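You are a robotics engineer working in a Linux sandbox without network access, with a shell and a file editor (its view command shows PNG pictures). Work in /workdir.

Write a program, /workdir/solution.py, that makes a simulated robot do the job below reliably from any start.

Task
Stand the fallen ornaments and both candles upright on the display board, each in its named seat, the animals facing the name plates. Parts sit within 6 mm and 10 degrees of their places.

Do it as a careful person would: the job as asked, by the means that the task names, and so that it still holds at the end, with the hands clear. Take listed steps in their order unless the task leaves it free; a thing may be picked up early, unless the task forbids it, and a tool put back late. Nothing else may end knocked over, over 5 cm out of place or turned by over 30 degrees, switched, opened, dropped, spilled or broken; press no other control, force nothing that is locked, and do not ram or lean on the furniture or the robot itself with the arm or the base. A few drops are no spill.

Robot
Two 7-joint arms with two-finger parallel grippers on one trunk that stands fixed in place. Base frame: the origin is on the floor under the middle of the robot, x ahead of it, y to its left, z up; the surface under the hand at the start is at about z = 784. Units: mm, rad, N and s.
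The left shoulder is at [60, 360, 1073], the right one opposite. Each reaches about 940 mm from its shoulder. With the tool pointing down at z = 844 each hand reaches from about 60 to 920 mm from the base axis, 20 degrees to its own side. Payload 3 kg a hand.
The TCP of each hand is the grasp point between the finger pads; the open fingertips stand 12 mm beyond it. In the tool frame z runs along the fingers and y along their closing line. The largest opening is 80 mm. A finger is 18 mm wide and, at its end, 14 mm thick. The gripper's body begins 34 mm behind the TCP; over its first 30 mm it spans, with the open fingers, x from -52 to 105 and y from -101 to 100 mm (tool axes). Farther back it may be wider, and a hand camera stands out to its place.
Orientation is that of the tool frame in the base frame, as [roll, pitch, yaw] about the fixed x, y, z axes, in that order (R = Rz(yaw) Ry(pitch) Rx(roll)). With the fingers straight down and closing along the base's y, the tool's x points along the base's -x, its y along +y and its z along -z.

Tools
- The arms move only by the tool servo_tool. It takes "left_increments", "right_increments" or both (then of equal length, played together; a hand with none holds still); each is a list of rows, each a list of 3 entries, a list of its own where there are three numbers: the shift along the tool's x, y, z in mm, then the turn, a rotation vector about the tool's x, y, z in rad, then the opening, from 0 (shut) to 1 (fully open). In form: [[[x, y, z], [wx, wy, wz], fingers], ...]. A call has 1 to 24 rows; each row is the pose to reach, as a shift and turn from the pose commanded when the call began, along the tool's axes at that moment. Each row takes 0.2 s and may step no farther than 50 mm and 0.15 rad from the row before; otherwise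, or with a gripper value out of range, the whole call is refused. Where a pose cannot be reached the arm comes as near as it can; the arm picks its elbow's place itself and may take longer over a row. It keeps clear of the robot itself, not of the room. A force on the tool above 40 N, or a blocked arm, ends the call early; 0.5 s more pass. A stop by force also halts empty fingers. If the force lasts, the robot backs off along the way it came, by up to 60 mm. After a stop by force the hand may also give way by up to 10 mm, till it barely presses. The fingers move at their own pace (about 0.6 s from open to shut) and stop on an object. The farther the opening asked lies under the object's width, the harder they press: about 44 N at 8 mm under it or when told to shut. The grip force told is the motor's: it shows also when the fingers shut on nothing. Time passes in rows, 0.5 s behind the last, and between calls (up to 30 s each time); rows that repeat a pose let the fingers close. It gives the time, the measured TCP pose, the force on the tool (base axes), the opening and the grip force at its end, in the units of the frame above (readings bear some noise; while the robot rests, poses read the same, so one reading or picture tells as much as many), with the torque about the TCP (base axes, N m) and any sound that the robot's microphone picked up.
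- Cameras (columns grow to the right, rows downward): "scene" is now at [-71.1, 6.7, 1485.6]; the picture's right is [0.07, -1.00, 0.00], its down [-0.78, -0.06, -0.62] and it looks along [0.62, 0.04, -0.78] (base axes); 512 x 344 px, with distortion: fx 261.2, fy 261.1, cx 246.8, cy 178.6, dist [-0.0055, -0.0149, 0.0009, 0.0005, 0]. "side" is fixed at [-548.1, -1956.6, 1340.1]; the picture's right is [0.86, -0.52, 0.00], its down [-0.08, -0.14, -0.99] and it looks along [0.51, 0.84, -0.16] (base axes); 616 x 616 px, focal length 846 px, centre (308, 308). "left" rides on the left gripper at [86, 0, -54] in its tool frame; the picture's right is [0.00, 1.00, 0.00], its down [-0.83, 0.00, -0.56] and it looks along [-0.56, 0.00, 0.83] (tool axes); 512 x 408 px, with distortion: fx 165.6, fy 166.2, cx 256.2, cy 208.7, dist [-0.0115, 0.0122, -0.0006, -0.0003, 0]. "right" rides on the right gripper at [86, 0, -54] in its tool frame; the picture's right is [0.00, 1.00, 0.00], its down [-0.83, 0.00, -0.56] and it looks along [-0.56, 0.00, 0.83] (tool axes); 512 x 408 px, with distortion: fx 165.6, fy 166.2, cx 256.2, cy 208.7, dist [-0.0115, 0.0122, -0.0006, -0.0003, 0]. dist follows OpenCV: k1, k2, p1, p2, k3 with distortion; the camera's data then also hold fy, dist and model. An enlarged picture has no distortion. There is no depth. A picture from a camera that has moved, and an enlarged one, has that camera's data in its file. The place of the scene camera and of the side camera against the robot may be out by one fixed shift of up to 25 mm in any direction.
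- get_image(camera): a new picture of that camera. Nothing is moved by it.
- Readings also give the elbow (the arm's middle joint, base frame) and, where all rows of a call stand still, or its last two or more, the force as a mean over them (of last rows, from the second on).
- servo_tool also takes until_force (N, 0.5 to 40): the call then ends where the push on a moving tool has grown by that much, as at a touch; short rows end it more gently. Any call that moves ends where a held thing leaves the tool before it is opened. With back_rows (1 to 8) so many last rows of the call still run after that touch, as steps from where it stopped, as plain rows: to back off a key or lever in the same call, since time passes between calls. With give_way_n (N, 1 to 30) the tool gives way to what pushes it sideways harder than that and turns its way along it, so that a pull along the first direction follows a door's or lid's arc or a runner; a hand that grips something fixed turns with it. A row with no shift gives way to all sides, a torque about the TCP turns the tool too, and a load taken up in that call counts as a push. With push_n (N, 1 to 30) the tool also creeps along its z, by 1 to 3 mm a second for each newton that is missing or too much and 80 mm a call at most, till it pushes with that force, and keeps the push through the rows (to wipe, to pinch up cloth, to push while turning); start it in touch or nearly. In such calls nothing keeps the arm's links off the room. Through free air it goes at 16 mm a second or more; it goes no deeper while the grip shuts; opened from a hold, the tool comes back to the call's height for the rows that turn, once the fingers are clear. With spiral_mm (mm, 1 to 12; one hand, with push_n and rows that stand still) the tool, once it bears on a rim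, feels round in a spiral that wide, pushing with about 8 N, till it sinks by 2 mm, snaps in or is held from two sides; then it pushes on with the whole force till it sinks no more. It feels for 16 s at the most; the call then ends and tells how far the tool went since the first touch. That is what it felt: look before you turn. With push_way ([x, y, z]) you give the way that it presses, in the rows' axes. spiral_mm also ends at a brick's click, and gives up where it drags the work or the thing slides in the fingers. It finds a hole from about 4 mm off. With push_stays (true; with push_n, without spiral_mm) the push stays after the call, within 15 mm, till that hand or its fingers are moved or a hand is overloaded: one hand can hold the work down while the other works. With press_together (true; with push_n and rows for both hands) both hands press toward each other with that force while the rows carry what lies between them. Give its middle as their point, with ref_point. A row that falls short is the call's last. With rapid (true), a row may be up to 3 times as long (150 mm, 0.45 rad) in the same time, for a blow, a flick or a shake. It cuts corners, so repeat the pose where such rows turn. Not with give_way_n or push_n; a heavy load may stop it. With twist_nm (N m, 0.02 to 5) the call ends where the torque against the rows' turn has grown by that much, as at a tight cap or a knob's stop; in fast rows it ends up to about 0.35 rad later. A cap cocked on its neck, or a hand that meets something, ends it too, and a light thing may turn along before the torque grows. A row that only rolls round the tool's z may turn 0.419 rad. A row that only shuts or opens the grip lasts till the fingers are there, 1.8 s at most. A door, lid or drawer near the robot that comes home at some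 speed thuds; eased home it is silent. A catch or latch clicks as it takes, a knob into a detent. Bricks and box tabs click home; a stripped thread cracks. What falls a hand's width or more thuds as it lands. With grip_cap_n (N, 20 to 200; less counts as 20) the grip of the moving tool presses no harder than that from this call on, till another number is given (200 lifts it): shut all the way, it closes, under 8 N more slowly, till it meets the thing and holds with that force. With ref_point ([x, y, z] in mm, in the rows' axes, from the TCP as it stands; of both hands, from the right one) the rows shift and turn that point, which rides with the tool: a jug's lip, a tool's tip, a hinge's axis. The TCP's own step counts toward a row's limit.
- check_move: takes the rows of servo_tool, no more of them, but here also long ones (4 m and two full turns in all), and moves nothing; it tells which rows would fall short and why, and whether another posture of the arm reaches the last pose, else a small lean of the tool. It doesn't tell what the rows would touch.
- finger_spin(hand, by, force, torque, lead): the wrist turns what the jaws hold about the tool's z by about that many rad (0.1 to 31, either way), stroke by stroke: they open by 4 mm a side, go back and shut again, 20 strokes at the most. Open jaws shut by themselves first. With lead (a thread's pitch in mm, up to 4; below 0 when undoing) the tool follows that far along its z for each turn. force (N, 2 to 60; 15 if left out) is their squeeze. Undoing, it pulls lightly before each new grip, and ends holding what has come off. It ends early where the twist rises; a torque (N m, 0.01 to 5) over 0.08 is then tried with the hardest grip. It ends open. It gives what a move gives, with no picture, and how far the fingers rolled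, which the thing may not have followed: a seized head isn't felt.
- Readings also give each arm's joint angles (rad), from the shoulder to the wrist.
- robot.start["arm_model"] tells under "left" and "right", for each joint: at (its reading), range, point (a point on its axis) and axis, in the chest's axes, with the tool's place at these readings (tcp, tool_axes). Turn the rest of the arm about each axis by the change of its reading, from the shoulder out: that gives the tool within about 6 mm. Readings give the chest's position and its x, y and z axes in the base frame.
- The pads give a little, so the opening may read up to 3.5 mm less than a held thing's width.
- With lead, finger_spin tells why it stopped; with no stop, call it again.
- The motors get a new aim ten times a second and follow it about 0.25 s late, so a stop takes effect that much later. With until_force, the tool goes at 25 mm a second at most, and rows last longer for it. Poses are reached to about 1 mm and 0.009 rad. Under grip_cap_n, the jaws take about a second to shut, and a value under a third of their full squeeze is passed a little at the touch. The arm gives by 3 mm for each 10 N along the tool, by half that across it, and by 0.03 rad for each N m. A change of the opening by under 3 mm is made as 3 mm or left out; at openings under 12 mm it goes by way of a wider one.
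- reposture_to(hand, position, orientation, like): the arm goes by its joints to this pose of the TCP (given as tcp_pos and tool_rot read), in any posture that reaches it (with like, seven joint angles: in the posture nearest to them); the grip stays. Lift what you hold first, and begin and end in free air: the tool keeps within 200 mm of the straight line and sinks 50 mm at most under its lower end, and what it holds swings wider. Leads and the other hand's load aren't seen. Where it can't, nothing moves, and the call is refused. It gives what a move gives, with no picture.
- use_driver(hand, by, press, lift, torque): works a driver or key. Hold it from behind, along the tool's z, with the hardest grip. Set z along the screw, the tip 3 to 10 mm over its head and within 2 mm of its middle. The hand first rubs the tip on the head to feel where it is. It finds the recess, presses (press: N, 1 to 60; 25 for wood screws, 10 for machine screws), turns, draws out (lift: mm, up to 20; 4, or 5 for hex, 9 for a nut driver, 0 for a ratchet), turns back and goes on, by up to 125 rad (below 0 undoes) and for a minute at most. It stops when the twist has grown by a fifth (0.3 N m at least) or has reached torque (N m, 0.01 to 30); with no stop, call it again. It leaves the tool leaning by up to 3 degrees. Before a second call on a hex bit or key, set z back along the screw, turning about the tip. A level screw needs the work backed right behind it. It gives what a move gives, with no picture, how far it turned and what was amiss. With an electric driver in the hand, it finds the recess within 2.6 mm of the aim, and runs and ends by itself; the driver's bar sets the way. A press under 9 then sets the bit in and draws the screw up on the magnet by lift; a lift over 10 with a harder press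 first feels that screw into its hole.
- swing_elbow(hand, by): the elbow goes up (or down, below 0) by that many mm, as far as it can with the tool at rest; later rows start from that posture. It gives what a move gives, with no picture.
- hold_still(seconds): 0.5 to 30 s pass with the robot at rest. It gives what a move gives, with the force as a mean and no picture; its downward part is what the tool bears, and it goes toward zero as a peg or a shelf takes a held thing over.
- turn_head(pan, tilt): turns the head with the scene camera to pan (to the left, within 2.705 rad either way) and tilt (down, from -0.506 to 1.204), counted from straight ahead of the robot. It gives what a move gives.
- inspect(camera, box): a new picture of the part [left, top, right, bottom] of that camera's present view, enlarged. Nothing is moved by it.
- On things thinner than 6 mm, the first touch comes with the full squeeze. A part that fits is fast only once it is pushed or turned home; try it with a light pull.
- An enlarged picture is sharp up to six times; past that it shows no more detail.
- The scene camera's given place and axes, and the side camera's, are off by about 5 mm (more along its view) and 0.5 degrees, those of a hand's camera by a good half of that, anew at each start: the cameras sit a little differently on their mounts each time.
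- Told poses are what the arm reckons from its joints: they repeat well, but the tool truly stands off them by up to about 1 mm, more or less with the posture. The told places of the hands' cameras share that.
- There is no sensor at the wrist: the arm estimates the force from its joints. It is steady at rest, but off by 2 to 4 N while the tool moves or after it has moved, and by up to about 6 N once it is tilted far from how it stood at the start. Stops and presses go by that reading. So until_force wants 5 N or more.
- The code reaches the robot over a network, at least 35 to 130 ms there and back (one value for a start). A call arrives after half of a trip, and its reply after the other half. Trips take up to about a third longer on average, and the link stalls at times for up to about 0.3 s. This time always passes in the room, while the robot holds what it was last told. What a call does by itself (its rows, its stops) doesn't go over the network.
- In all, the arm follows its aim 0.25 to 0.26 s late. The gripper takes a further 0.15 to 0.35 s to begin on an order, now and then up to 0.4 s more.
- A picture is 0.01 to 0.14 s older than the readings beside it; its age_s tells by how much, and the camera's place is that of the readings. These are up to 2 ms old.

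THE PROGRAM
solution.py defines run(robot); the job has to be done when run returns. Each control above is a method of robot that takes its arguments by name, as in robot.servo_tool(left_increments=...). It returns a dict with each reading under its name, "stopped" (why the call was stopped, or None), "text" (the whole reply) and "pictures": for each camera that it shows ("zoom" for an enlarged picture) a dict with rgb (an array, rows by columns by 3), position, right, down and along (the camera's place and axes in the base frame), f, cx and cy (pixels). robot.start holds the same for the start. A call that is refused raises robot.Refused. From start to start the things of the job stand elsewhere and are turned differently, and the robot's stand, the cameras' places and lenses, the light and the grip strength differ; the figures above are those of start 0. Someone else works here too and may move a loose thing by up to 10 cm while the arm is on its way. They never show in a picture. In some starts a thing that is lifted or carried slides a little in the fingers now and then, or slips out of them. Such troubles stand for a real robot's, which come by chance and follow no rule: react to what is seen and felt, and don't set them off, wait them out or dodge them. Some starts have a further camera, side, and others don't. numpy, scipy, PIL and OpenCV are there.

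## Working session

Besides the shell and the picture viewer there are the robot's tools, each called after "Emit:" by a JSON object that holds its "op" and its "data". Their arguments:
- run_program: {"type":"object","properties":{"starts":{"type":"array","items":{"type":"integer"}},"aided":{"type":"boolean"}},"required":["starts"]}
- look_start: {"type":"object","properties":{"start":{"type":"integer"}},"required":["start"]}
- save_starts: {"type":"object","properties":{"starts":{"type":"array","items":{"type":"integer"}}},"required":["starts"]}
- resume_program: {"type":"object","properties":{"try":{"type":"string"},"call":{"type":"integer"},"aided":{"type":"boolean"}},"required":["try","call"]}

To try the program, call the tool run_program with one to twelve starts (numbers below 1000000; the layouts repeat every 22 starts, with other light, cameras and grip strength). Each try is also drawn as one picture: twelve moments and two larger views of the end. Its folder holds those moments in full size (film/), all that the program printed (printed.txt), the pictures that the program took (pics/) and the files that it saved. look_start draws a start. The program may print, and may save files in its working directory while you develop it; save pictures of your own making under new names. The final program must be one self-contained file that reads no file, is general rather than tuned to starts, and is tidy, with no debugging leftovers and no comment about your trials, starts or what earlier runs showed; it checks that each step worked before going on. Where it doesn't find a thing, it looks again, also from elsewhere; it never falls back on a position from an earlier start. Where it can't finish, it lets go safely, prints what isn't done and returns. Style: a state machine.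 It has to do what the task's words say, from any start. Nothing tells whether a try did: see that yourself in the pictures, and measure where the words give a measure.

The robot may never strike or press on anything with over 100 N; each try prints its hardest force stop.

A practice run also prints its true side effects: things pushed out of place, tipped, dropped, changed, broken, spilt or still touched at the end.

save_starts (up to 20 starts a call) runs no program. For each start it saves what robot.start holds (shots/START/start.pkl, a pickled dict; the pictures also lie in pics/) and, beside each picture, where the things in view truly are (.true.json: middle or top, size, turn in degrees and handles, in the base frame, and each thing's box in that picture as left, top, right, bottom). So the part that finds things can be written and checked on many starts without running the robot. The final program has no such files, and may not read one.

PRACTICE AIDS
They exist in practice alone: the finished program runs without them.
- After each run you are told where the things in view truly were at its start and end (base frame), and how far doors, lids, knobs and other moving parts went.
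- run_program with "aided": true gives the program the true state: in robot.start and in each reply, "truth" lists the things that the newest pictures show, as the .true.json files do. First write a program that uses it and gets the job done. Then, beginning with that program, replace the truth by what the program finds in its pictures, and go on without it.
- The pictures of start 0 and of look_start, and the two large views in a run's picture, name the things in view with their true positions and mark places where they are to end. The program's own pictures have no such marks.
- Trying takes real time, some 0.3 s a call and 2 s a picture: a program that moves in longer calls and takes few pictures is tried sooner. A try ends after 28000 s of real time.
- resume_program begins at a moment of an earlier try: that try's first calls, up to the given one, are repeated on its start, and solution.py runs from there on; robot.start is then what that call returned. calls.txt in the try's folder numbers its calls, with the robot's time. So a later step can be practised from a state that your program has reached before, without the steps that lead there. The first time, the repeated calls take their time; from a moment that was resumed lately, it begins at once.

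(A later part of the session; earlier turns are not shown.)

View /workdir/runs/023_start13/film.png

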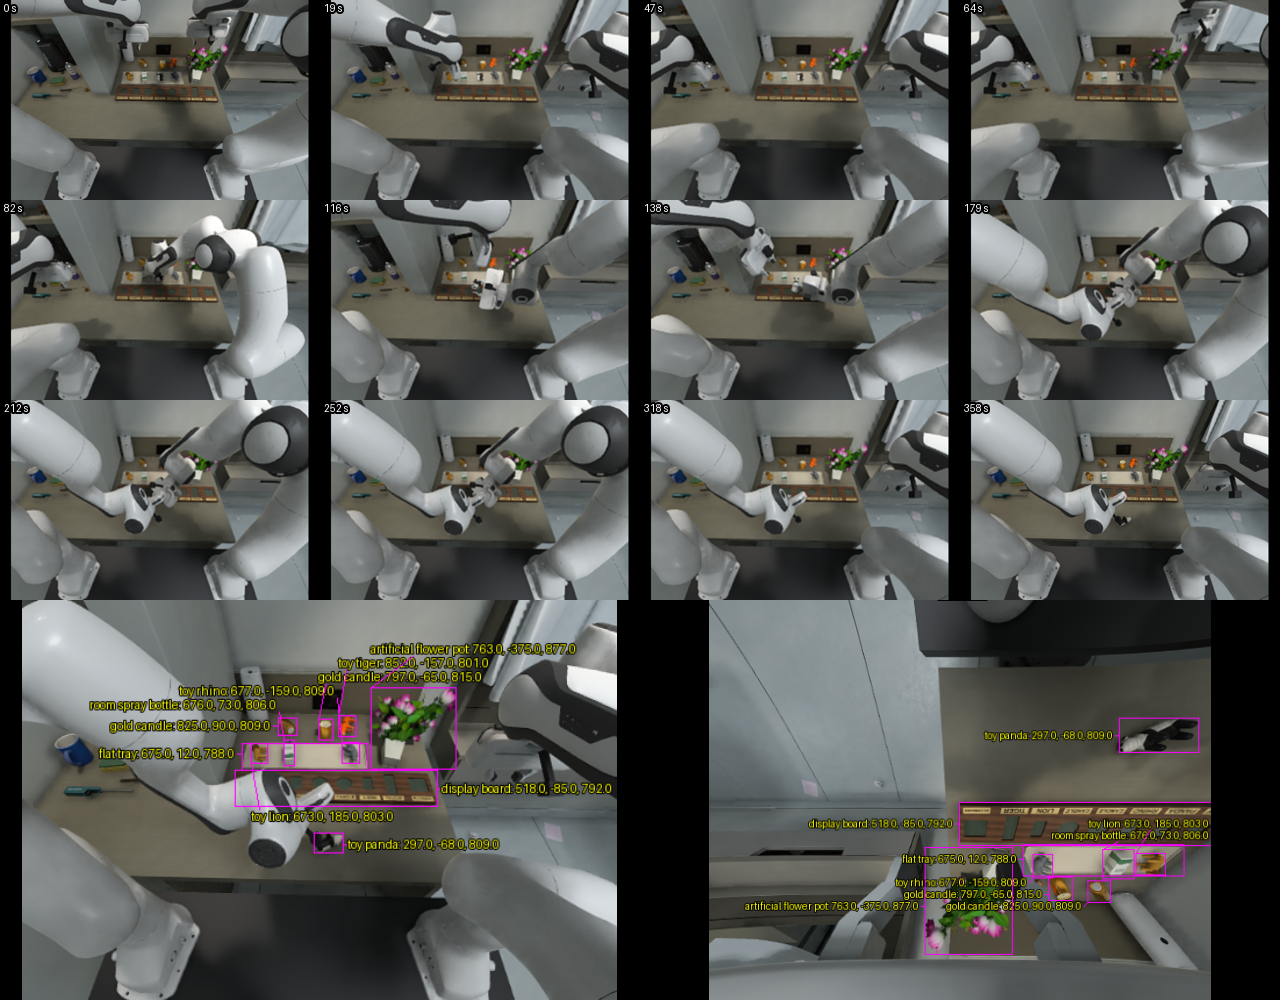

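```bash
cd /workdir && python3 - <<'E'
import re
def sub(f,a,b):
    s=open(f).read(); assert s.count(a)==1,(f,a,s.count(a)); open(f,'w').write(s.replace(a,b))
sub('src/30_arm.py',"    ELBOW_STRETCHED, WRIST_FOLDED = 0.64, 0.42\n","    ELBOW_STRETCHED = 0.64\n")
sub('src/30_arm.py',"self.low[[3, 5]] = self.ELBOW_STRETCHED, self.WRIST_FOLDED","self.low[3] = self.ELBOW_STRETCHED")
sub('src/40_hand.py',"""                if np.abs(b - a).max() < 0.5:
                    raise
""","""                if np.abs(b - a).max() < 0.3:
                    self.line(target)
                    return
""")
sub('src/35_shapes.py',"cost + shallow / 20)","cost + shallow / 6)")
sub('src/70_plans.py',"MEETING_PLACES = ((370, 0, 900), (370, 0, 960))","MEETING_PLACES = ((405, 0, 885), (385, 0, 915), (385, 0, 965))")
E
cat > /tmp/p1.py <<'E'
for n in map(int,sys.argv[1:]): play(n); sys.stdout.flush()
E
cat dev/plan0.py /tmp/p1.py > /tmp/p2.py; cp /tmp/p2.py /tmp/play.py; (timeout 550 tools/run.sh /tmp/p2.py 0 1 2 3 4 5 6 7 8 9 10 > /tmp/pa.txt 2>&1 &) ; timeout 550 tools/run.sh /tmp/p2.py 11 12 13 14 15 16 17 18 19 20 21 > /tmp/pb.txt 2>&1; sleep 15; grep -h -E "start|undone" /tmp/pa.txt /tmp/pb.txt | paste - - ; grep -h " pass " /tmp/pa.txt /tmp/pb.txt | sort | cut -c1-130
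```

```text
start 0 freshener False	undone []
start 1 freshener False	undone ['candle']
start 2 freshener False	undone []
start 3 freshener False	undone []
start 4 freshener False	undone ['tiger']
start 5 freshener False	undone ['tiger']
start 6 freshener False	undone []
start 7 freshener False	undone ['tiger']
start 8 freshener False	undone ['tiger']
start 9 freshener False	undone []
start 10 freshener False	undone []
start 11 freshener False	undone []
start 12 freshener True	undone []
start 13 freshener True	undone []
start 14 freshener False	undone ['candle', 'tiger']
start 15 freshener False	undone []
start 16 freshener False	undone []
start 17 freshener False	undone ['tiger']
start 18 freshener False	undone []
start 19 freshener False	undone []
start 20 freshener False	undone []
start 21 freshener False	undone ['tiger']
   candle l pass c10.6 at[ 0. -3. 30.] lean90/2 w58 -> at[ 0.  3. 53.] lean30 pc1.9 c3.0 on1.4 2.7s
   candle l pass c10.6 at[ 0. -6. 31.] lean90/30 w60 -> at[ 0.  2. 53.] lean20 pc1.8 c2.7 on1.0 2.6s
   candle l pass c10.9 at[ 0. -3. 30.] lean90/2 w58 -> at[ 0.  3. 53.] lean30 pc1.9 c2.9 on1.4 2.2s
   candle l pass c10.9 at[ 0. -6. 31.] lean90/60 w60 -> at[ 0.  2. 53.] lean20 pc1.8 c2.7 on1.0 3.0s
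   candle l pass c5.8 at[ 0. -3. 30.] lean120/32 w50 -> at[ 0.  0. 50.] lean0 pc0.5 c1.6 on0.2 3.4s
   candle l pass c5.8 at[ 0. -3. 30.] lean120/32 w50 -> at[ 0.  0. 50.] lean0 pc0.5 c1.6 on0.2 5.1s
   candle l pass c5.8 at[ 0. -3. 30.] lean120/32 w50 -> at[ 0.  0. 50.] lean0 pc0.5 c1.7 on0.2 5.0s
   candle l pass c5.8 at[ 0. -3. 30.] lean120/32 w50 -> at[ 0.  0. 50.] lean0 pc0.5 c1.9 on0.2 2.6s
   candle l pass c5.9 at[ 0. -3. 30.] lean120/32 w50 -> at[ 0.  0. 50.] lean0 pc0.5 c1.8 on0.2 3.0s
   candle l pass c6.5 at[ 0. -4. 26.] lean140/52 w49 -> at[ 0.  0. 34.] lean0 pc0.1 c2.0 on0.3 2.5s
   candle l pass c6.7 at[ 0. -4. 26.] lean140/52 w49 -> at[ 0.  0. 34.] lean0 pc0.1 c1.8 on0.2 4.0s
   candle l pass c6.7 at[ 0. -4. 26.] lean140/52 w49 -> at[ 0.  0. 34.] lean0 pc0.1 c2.0 on0.3 3.5s
   candle l pass c6.7 at[ 0. -5. 27.] lean130/42 w49 -> at[ 0.  0. 43.] lean0 pc0.3 c1.8 on0.2 3.9s
   candle l pass c7.1 at[ 0. -4. 26.] lean140/52 w49 -> at[ 0.  0. 34.] lean0 pc0.1 c2.0 on0.3 2.3s
   candle l pass c8.2 at[ 0. -4. 26.] lean140/52 w49 -> at[ 0.  0. 34.] lean0 pc0.1 c1.9 on0.2 2.7s
   candle l pass c8.5 at[ 0. -4. 26.] lean140/52 w49 -> at[ 0.  0. 34.] lean0 pc0.1 c2.0 on0.3 2.8s
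   candle l pass c8.8 at[ 0. -6. 30.] lean100/12 w49 -> at[ 0.  0. 54.] lean0 pc2.9 c1.8 on0.2 5.6s
   candle l pass c9.1 at[ 0. -6. 31.] lean90/2 w60 -> at[ 0.  2. 53.] lean20 pc1.8 c2.6 on1.0 3.3s
   candle l pass c9.3 at[ 0. -6. 31.] lean90/2 w60 -> at[ 0.  2. 53.] lean20 pc1.8 c2.5 on1.0 4.0s
   candle r pass c10.0 at[ 0. -6. 30.] lean100/12 w49 -> at[ 0.  0. 54.] lean0 pc2.9 c1.7 on0.3 3.8s
   lion l pass c8.0 at[-1. -6. 38.] lean90/11 w26 -> at[22.  0. 36.] lean30 pc2.1 c2.7 on1.5 2.2s
   lion l pass c8.1 at[-1. -6. 38.] lean90/11 w26 -> at[22.  0. 36.] lean30 pc2.1 c2.7 on1.6 1.4s
   lion l pass c8.1 at[-1. -6. 38.] lean90/11 w26 -> at[22.  0. 36.] lean30 pc2.1 c2.7 on1.6 1.5s
   lion l pass c8.1 at[-1. -6. 38.] lean90/11 w26 -> at[22.  0. 36.] lean30 pc2.1 c2.7 on1.6 1.5s
   lion l pass c8.1 at[-1. -6. 38.] lean90/11 w26 -> at[22.  0. 36.] lean30 pc2.1 c2.7 on1.6 1.8s
   lion l pass c8.1 at[-1. -6. 38.] lean90/11 w26 -> at[22.  0. 36.] lean30 pc2.1 c2.7 on1.6 2.0s
   lion l pass c8.1 at[-1. -6. 38.] lean90/11 w26 -> at[22.  0. 36.] lean30 pc2.1 c2.7 on1.6 2.1s
   lion l pass c8.1 at[-1. -6. 38.] lean90/11 w26 -> at[22.  0. 36.] lean30 pc2.1 c2.7 on1.6 2.3s
   lion l pass c8.1 at[-1. -6. 38.] lean90/11 w26 -> at[22.  0. 36.] lean30 pc2.1 c2.7 on1.6 2.4s
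   lion l pass c8.2 at[-1. -6. 38.] lean90/11 w26 -> at[22.  0. 36.] lean30 pc2.1 c2.7 on1.6 1.4s
   lion l pass c8.3 at[-1. -6. 38.] lean90/11 w26 -> at[22.  0. 36.] lean30 pc2.1 c2.9 on1.7 4.6s
   lion l pass c8.4 at[-1. -6. 38.] lean90/11 w26 -> at[22.  0. 36.] lean30 pc2.1 c2.7 on1.6 1.8s
   lion l pass c9.0 at[-1. -6. 38.] lean90/11 w26 -> at[27.  0. 36.] lean20 pc3.0 c1.9 on1.0 3.2s
   lion l pass c9.0 at[-1. -6. 38.] lean90/11 w26 -> at[27.  0. 36.] lean20 pc3.0 c1.9 on1.0 3.3s
   lion l pass c9.2 at[-3. -6. 38.] lean90/6 w25 -> at[28.  0. 36.] lean30 pc3.0 c2.8 on1.6 2.2s
   lion l pass c9.4 at[-3. -6. 38.] lean90/6 w25 -> at[28.  0. 36.] lean30 pc3.0 c3.2 on1.6 1.4s
   lion l pass c9.4 at[-3. -6. 38.] lean90/6 w25 -> at[28.  0. 36.] lean30 pc3.0 c3.2 on1.6 1.4s
   lion l pass c9.4 at[-3. -6. 38.] lean90/6 w25 -> at[28.  0. 36.] lean30 pc3.0 c3.2 on1.6 1.6s
   lion l pass c9.4 at[-3. -6. 38.] lean90/6 w25 -> at[28.  0. 36.] lean30 pc3.0 c3.2 on1.6 2.0s
   lion l pass c9.4 at[-3. -6. 38.] lean90/6 w25 -> at[28.  0. 36.] lean30 pc3.0 c3.2 on1.6 2.1s
   lion l pass c9.4 at[-3. -6. 38.] lean90/6 w25 -> at[28.  0. 36.] lean30 pc3.0 c3.2 on1.6 2.6s
   lion r pass c9.6 at[-1. -6. 38.] lean90/11 w26 -> at[22.  0. 36.] lean30 pc2.1 c3.1 on2.0 3.4s
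   panda l pass c10.6 at[ 0. -6. 34.] lean100/3 w34 -> at[26.  0. 36.] lean40 pc4.0 c3.4 on2.5 1.9s
   panda l pass c10.6 at[ 0. -6. 34.] lean100/3 w34 -> at[26.  0. 36.] lean40 pc4.0 c3.4 on2.5 4.4s
   panda l pass c10.6 at[ 0. -6. 34.] lean100/3 w34 -> at[26.  0. 36.] lean40 pc4.0 c3.4 on2.6 1.6s
   panda l pass c10.6 at[ 0. -6. 34.] lean100/3 w34 -> at[26.  0. 36.] lean40 pc4.0 c3.4 on2.6 2.0s
   panda l pass c10.6 at[ 0. -6. 34.] lean100/3 w34 -> at[26.  0. 36.] lean40 pc4.0 c3.4 on2.6 2.0s
   panda l pass c10.6 at[ 0. -6. 34.] lean100/3 w34 -> at[26.  0. 36.] lean40 pc4.0 c3.4 on2.6 2.1s
   panda l pass c10.6 at[ 0. -6. 34.] lean100/3 w34 -> at[26.  0. 36.] lean40 pc4.0 c3.4 on2.6 2.1s
   panda l pass c10.6 at[ 0. -6. 34.] lean100/3 w34 -> at[26.  0. 36.] lean40 pc4.0 c3.4 on2.6 2.1s
   panda l pass c10.6 at[ 0. -6. 34.] lean100/3 w34 -> at[26.  0. 36.] lean40 pc4.0 c3.4 on2.6 2.3s
   panda l pass c10.6 at[ 0. -6. 34.] lean100/3 w34 -> at[26.  0. 36.] lean40 pc4.0 c3.4 on2.6 2.4s
   panda l pass c10.6 at[ 0. -6. 34.] lean100/3 w34 -> at[26.  0. 36.] lean40 pc4.0 c3.4 on2.6 2.7s
   panda l pass c10.6 at[ 0. -6. 34.] lean100/3 w34 -> at[26.  0. 36.] lean40 pc4.0 c3.4 on2.6 2.8s
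   panda l pass c10.6 at[ 0. -6. 34.] lean100/3 w34 -> at[26.  0. 36.] lean40 pc4.0 c3.4 on2.6 2.9s
   panda l pass c10.6 at[ 0. -6. 34.] lean100/3 w34 -> at[26.  0. 36.] lean40 pc4.0 c3.4 on2.6 2.9s
   panda l pass c10.6 at[ 0. -6. 34.] lean100/3 w34 -> at[26.  0. 36.] lean40 pc4.0 c3.4 on2.6 3.0s
   panda l pass c10.6 at[ 0. -6. 34.] lean100/3 w34 -> at[26.  0. 36.] lean40 pc4.0 c3.4 on2.6 3.2s
   panda l pass c10.6 at[ 0. -6. 34.] lean100/3 w34 -> at[26.  0. 36.] lean40 pc4.0 c3.4 on2.6 3.2s
   panda l pass c10.6 at[ 0. -6. 34.] lean100/3 w34 -> at[26.  0. 36.] lean40 pc4.0 c3.4 on2.6 3.3s
   panda r pass c10.6 at[ 0. -6. 34.] lean100/3 w34 -> at[26.  0. 36.] lean40 pc4.0 c3.4 on2.0 1.9s
   panda r pass c10.6 at[ 0. -6. 34.] lean100/3 w34 -> at[26.  0. 36.] lean40 pc4.0 c3.4 on2.0 2.2s
   panda r pass c10.6 at[ 0. -6. 34.] lean100/3 w34 -> at[26.  0. 36.] lean40 pc4.0 c3.4 on2.0 2.9s
   panda r pass c11.8 at[ 0. -6. 34.] lean100/3 w34 -> at[26.  0. 36.] lean40 pc4.0 c5.2 on4.0 1.8s
   rhino l pass c11.4 at[-1. -5. 32.] lean129/19 w34 -> at[26.  0. 36.] lean30 pc2.3 c4.0 on2.5 3.1s
   rhino l pass c11.4 at[-1. -5. 32.] lean129/19 w34 -> at[26.  0. 36.] lean30 pc2.3 c4.2 on2.5 2.3s
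   rhino l pass c11.4 at[-1. -5. 32.] lean129/19 w34 -> at[26.  0. 36.] lean30 pc2.3 c4.2 on2.5 2.8s
   rhino r pass c11.2 at[-1. -5. 32.] lean129/19 w34 -> at[26.  0. 36.] lean30 pc2.3 c3.8 on2.1 4.7s
   rhino r pass c11.3 at[-1. -5. 32.] lean129/19 w34 -> at[26.  0. 36.] lean30 pc2.3 c3.9 on2.3 2.2s
   rhino r pass c11.3 at[-1. -5. 32.] lean129/19 w34 -> at[26.  0. 36.] lean30 pc2.3 c3.9 on2.3 3.2s
   rhino r pass c11.3 at[-1. -5. 32.] lean129/19 w34 -> at[26.  0. 36.] lean30 pc2.3 c4.0 on2.3 2.3s
   rhino r pass c11.3 at[-1. -5. 32.] lean129/19 w34 -> at[26.  0. 36.] lean30 pc2.3 c4.0 on2.3 2.3s
   rhino r pass c11.3 at[-1. -5. 32.] lean129/19 w34 -> at[26.  0. 36.] lean30 pc2.3 c4.0 on2.3 2.5s
   rhino r pass c11.3 at[-1. -5. 32.] lean129/19 w34 -> at[26.  0. 36.] lean30 pc2.3 c4.0 on2.3 2.8s
   rhino r pass c11.3 at[-1. -5. 32.] lean129/19 w34 -> at[26.  0. 36.] lean30 pc2.3 c4.0 on2.3 3.1s
   rhino r pass c11.4 at[-1. -5. 32.] lean129/19 w34 -> at[26.  0. 36.] lean30 pc2.3 c4.0 on2.3 1.9s
   rhino r pass c11.6 at[-1. -5. 32.] lean129/19 w34 -> at[26.  0. 36.] lean30 pc2.3 c3.7 on2.1 2.0s
   rhino r pass c11.7 at[ 0. -5. 32.] lean130/14 w34 -> at[28.  0. 39.] lean30 pc4.2 c3.3 on1.7 2.6s
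   rhino r pass c11.7 at[ 0. -5. 32.] lean130/14 w34 -> at[28.  0. 39.] lean30 pc4.2 c3.4 on1.8 2.0s
   rhino r pass c11.7 at[ 0. -5. 32.] lean130/14 w34 -> at[28.  0. 39.] lean30 pc4.2 c3.4 on1.8 3.4s
   rhino r pass c11.8 at[-1. -5. 32.] lean129/19 w34 -> at[26.  0. 36.] lean30 pc2.3 c4.0 on2.3 2.6s
   rhino r pass c12.3 at[ 0. -5. 32.] lean130/14 w34 -> at[28.  0. 39.] lean30 pc4.2 c3.1 on1.5 1.5s
   rhino r pass c12.3 at[ 0. -5. 32.] lean130/14 w34 -> at[28.  0. 39.] lean30 pc4.2 c3.1 on1.5 2.0s
   rhino r pass c12.5 at[ 0. -5. 32.] lean130/14 w34 -> at[28.  0. 39.] lean30 pc4.2 c3.4 on1.8 2.5s
   rhino r pass c12.5 at[ 0. -5. 32.] lean130/14 w34 -> at[28.  0. 39.] lean30 pc4.2 c3.4 on1.8 3.3s
   rhino r pass c12.5 at[ 0. -5. 32.] lean130/14 w34 -> at[28.  0. 39.] lean30 pc4.2 c3.4 on1.8 3.4s
   tiger l pass c8.3 at[-4.  3. 38.] lean90/4 w28 -> at[20.  0. 41.] lean30 pc2.5 c3.3 on1.9 3.4s
   tiger l pass c8.5 at[-4.  3. 38.] lean90/4 w28 -> at[20.  0. 41.] lean30 pc2.5 c3.3 on1.9 2.0s
   tiger l pass c8.6 at[-4.  3. 38.] lean90/4 w28 -> at[20.  0. 41.] lean30 pc2.5 c3.3 on2.1 3.6s
   tiger l pass c8.6 at[-4.  3. 38.] lean90/4 w28 -> at[20.  0. 41.] lean30 pc2.5 c3.5 on2.3 2.6s
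   tiger l pass c8.7 at[-4.  3. 38.] lean100/10 w28 -> at[20.  0. 41.] lean30 pc2.5 c3.2 on1.9 2.5s
   tiger l pass c8.7 at[-4.  3. 38.] lean100/10 w28 -> at[20.  0. 41.] lean30 pc2.5 c3.2 on1.9 3.2s
   tiger l pass c8.7 at[-4.  3. 38.] lean100/10 w28 -> at[20.  0. 41.] lean30 pc2.5 c3.2 on1.9 3.4s
   tiger l pass c8.7 at[-4.  3. 38.] lean100/10 w28 -> at[20.  0. 41.] lean30 pc2.5 c3.2 on1.9 3.7s
   tiger r pass c11.9 at[-3.  6. 37.] lean100/11 w28 -> at[27.  0. 44.] lean30 pc3.3 c4.0 on2.2 2.3s
   tiger r pass c12.1 at[-3.  6. 37.] lean100/11 w28 -> at[27.  0. 44.] lean30 pc3.3 c4.0 on2.2 2.0s
   tiger r pass c8.5 at[-4.  3. 38.] lean90/4 w28 -> at[20.  0. 41.] lean30 pc2.5 c3.6 on2.5 2.4s
   tiger r pass c8.5 at[-4.  3. 38.] lean90/4 w28 -> at[20.  0. 41.] lean30 pc2.5 c3.6 on2.5 2.5s
   tiger r pass c8.5 at[-4.  3. 38.] lean90/4 w28 -> at[20.  0. 41.] lean30 pc2.5 c3.6 on2.5 3.3s
   tiger r pass c8.5 at[-4.  3. 38.] lean90/4 w28 -> at[20.  0. 41.] lean30 pc2.5 c3.6 on2.5 3.4s
   tiger r pass c8.5 at[-4.  6. 37.] lean100/10 w28 -> at[20.  0. 41.] lean30 pc1.5 c4.3 on2.5 3.9s
```

```bash
cd /workdir && python3 - <<'E'
s=open('dev/turn.py').read()
s=s.replace('DONE={"panda"}','DONE={"panda","rhino","lion","candle","spray"}')
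s=s[:s.index('ORDER=(')]+"MOST_TROUBLES=10\n"
s=s.replace("(380,20*side,1000)","(410,20*side,980)")
open('dev/turn.py','w').write(s)
E
tools/build.sh dev/record.py dev/trace.py dev/turn.py
```

```text
2345 /workdir/solution.py
```

Emit:
{"op": "run_program", "data": {"starts": [0,2], "aided": true}}

```text
start 0: the program ran to its end; ended at 1098 s after 666 calls; force stops 0; side effects: none; picture: runs/024_start0/film.png
truly, at the start (base frame, mm): room spray bottle middle [678.0, 117.0, 806.0], turned -84.0 degrees; toy panda middle [678.0, 1.0, 807.0], turned -1.0 degrees; toy rhino middle [680.0, -116.0, 809.0], turned -170.0 degrees; gold candle middle [834.0, 128.0, 809.0], turned -79.0 degrees; gold candle middle [795.0, -38.0, 815.0], turned -87.0 degrees; toy lion middle [674.0, 228.0, 803.0], turned 7.0 degrees; toy tiger middle [858.0, -136.0, 801.0], turned 158.0 degrees; artificial flower pot middle [763.0, -325.0, 877.0], turned -104.0 degrees; lighter trigger middle [472.0, 793.0, 794.0], slid to -0.0 (shut 0.0, open 7.0); gas lighter middle [475.0, 762.0, 794.0], turned -90.0 degrees; candle snuffer middle [537.0, 608.0, 802.0], turned -88.0 degrees; display board middle [518.0, -35.0, 792.0], turned -90.0 degrees; sponge middle [615.0, 760.0, 800.0]
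truly, at the end (base frame, mm): room spray bottle middle [528.0, 254.0, 849.0], turned 179.0 degrees; toy panda middle [515.0, 172.0, 823.0], turned 179.0 degrees; toy rhino middle [516.0, 89.0, 823.0], turned 180.0 degrees; gold candle middle [834.0, 128.0, 809.0], turned -79.0 degrees; gold candle middle [529.0, -78.0, 826.0], turned -97.0 degrees; toy lion middle [522.0, -158.0, 826.0], turned -180.0 degrees; toy tiger middle [523.0, -231.0, 827.0], turned -179.0 degrees; artificial flower pot middle [571.0, -380.0, 958.0], turned 1.0 degrees; candle snuffer middle [537.0, 608.0, 802.0], turned -88.0 degrees
truly, parts that move: lighter trigger slides from 0 (shut) to 7 (open) mm: -0 at the start, -0 to -0 on the way, -0 at the end; air freshener lid turns from 0 (shut) to 92 (open) degrees: -0 at the start, -0 to -0 on the way, -0 at the end; socket switch turns from -6 (shut) to 6 (open) degrees: -6 at the start, -6 to -6 on the way, -6 at the end; small spray bottle trigger turns from 0 (shut) to 20 (open) degrees: -0 at the start, -0 to -0 on the way, -0 at the end
the panda stands in its seat
the rhino stands in its seat
the lion stands in its seat
the spray stands in its seat
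the candle stands in its seat
the tiger stands in its seat
the flowers stands in its seat
Not done: candle

start 2: the program ran to its end; ended at 1266 s after 782 calls; force stops 0; side effects: none; picture: runs/024_start2/film.png
truly, at the start (base frame, mm): room spray bottle middle [681.0, 213.0, 806.0], turned -84.0 degrees; toy panda middle [680.0, 98.0, 807.0], turned -1.0 degrees; toy rhino middle [681.0, -20.0, 809.0], turned -171.0 degrees; gold candle middle [822.0, 230.0, 809.0], turned -84.0 degrees; gold candle middle [816.0, 81.0, 815.0], turned -113.0 degrees; toy lion middle [678.0, 325.0, 803.0], turned 6.0 degrees; toy tiger middle [851.0, -22.0, 801.0], turned 164.0 degrees; artificial flower pot middle [763.0, -225.0, 877.0], turned -104.0 degrees; lighter trigger middle [472.0, 893.0, 794.0], slid to -0.0 (shut 0.0, open 7.0); display board middle [518.0, 65.0, 792.0], turned -90.0 degrees; candle snuffer middle [537.0, 708.0, 802.0], turned -88.0 degrees; gas lighter middle [475.0, 862.0, 794.0], turned -90.0 degrees
truly, at the end (base frame, mm): room spray bottle middle [528.0, 354.0, 849.0], turned -89.0 degrees; toy panda middle [515.0, 272.0, 823.0], turned 179.0 degrees; toy rhino middle [516.0, 189.0, 823.0], turned 179.0 degrees; gold candle middle [528.0, 23.0, 826.0], turned -55.0 degrees; gold candle middle [527.0, 105.0, 826.0], turned -104.0 degrees; toy lion middle [520.0, -59.0, 826.0], turned -179.0 degrees; toy tiger middle [522.0, -131.0, 826.0], turned -179.0 degrees; artificial flower pot middle [256.0, 167.0, 877.0], turned 137.0 degrees
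truly, parts that move: lighter trigger slides from 0 (shut) to 7 (open) mm: -0 at the start, -0 to -0 on the way, -0 at the end; air freshener lid turns from 0 (shut) to 92 (open) degrees: -0 at the start, -0 to -0 on the way, -0 at the end; air freshener lid catch slides from 0 (shut) to 4 (open) mm: -0 at the start, -0 to -0 on the way, -0 at the end; socket switch turns from -6 (shut) to 6 (open) degrees: -6 at the start, -6 to -6 on the way, -6 at the end; small spray bottle trigger turns from 0 (shut) to 20 (open) degrees: -0 at the start, -0 to -0 on the way, -0 at the end; air freshener switch slides from 0 (shut) to 14 (open) mm: 0 at the start, 0 to 0 on the way, 0 at the end
the panda stands in its seat
the lion stands in its seat
the spray stands in its seat
the candle stands in its seat
the candle stands in its seat
the rhino stands in its seat
the tiger stands in its seat
Not done: flowers
```

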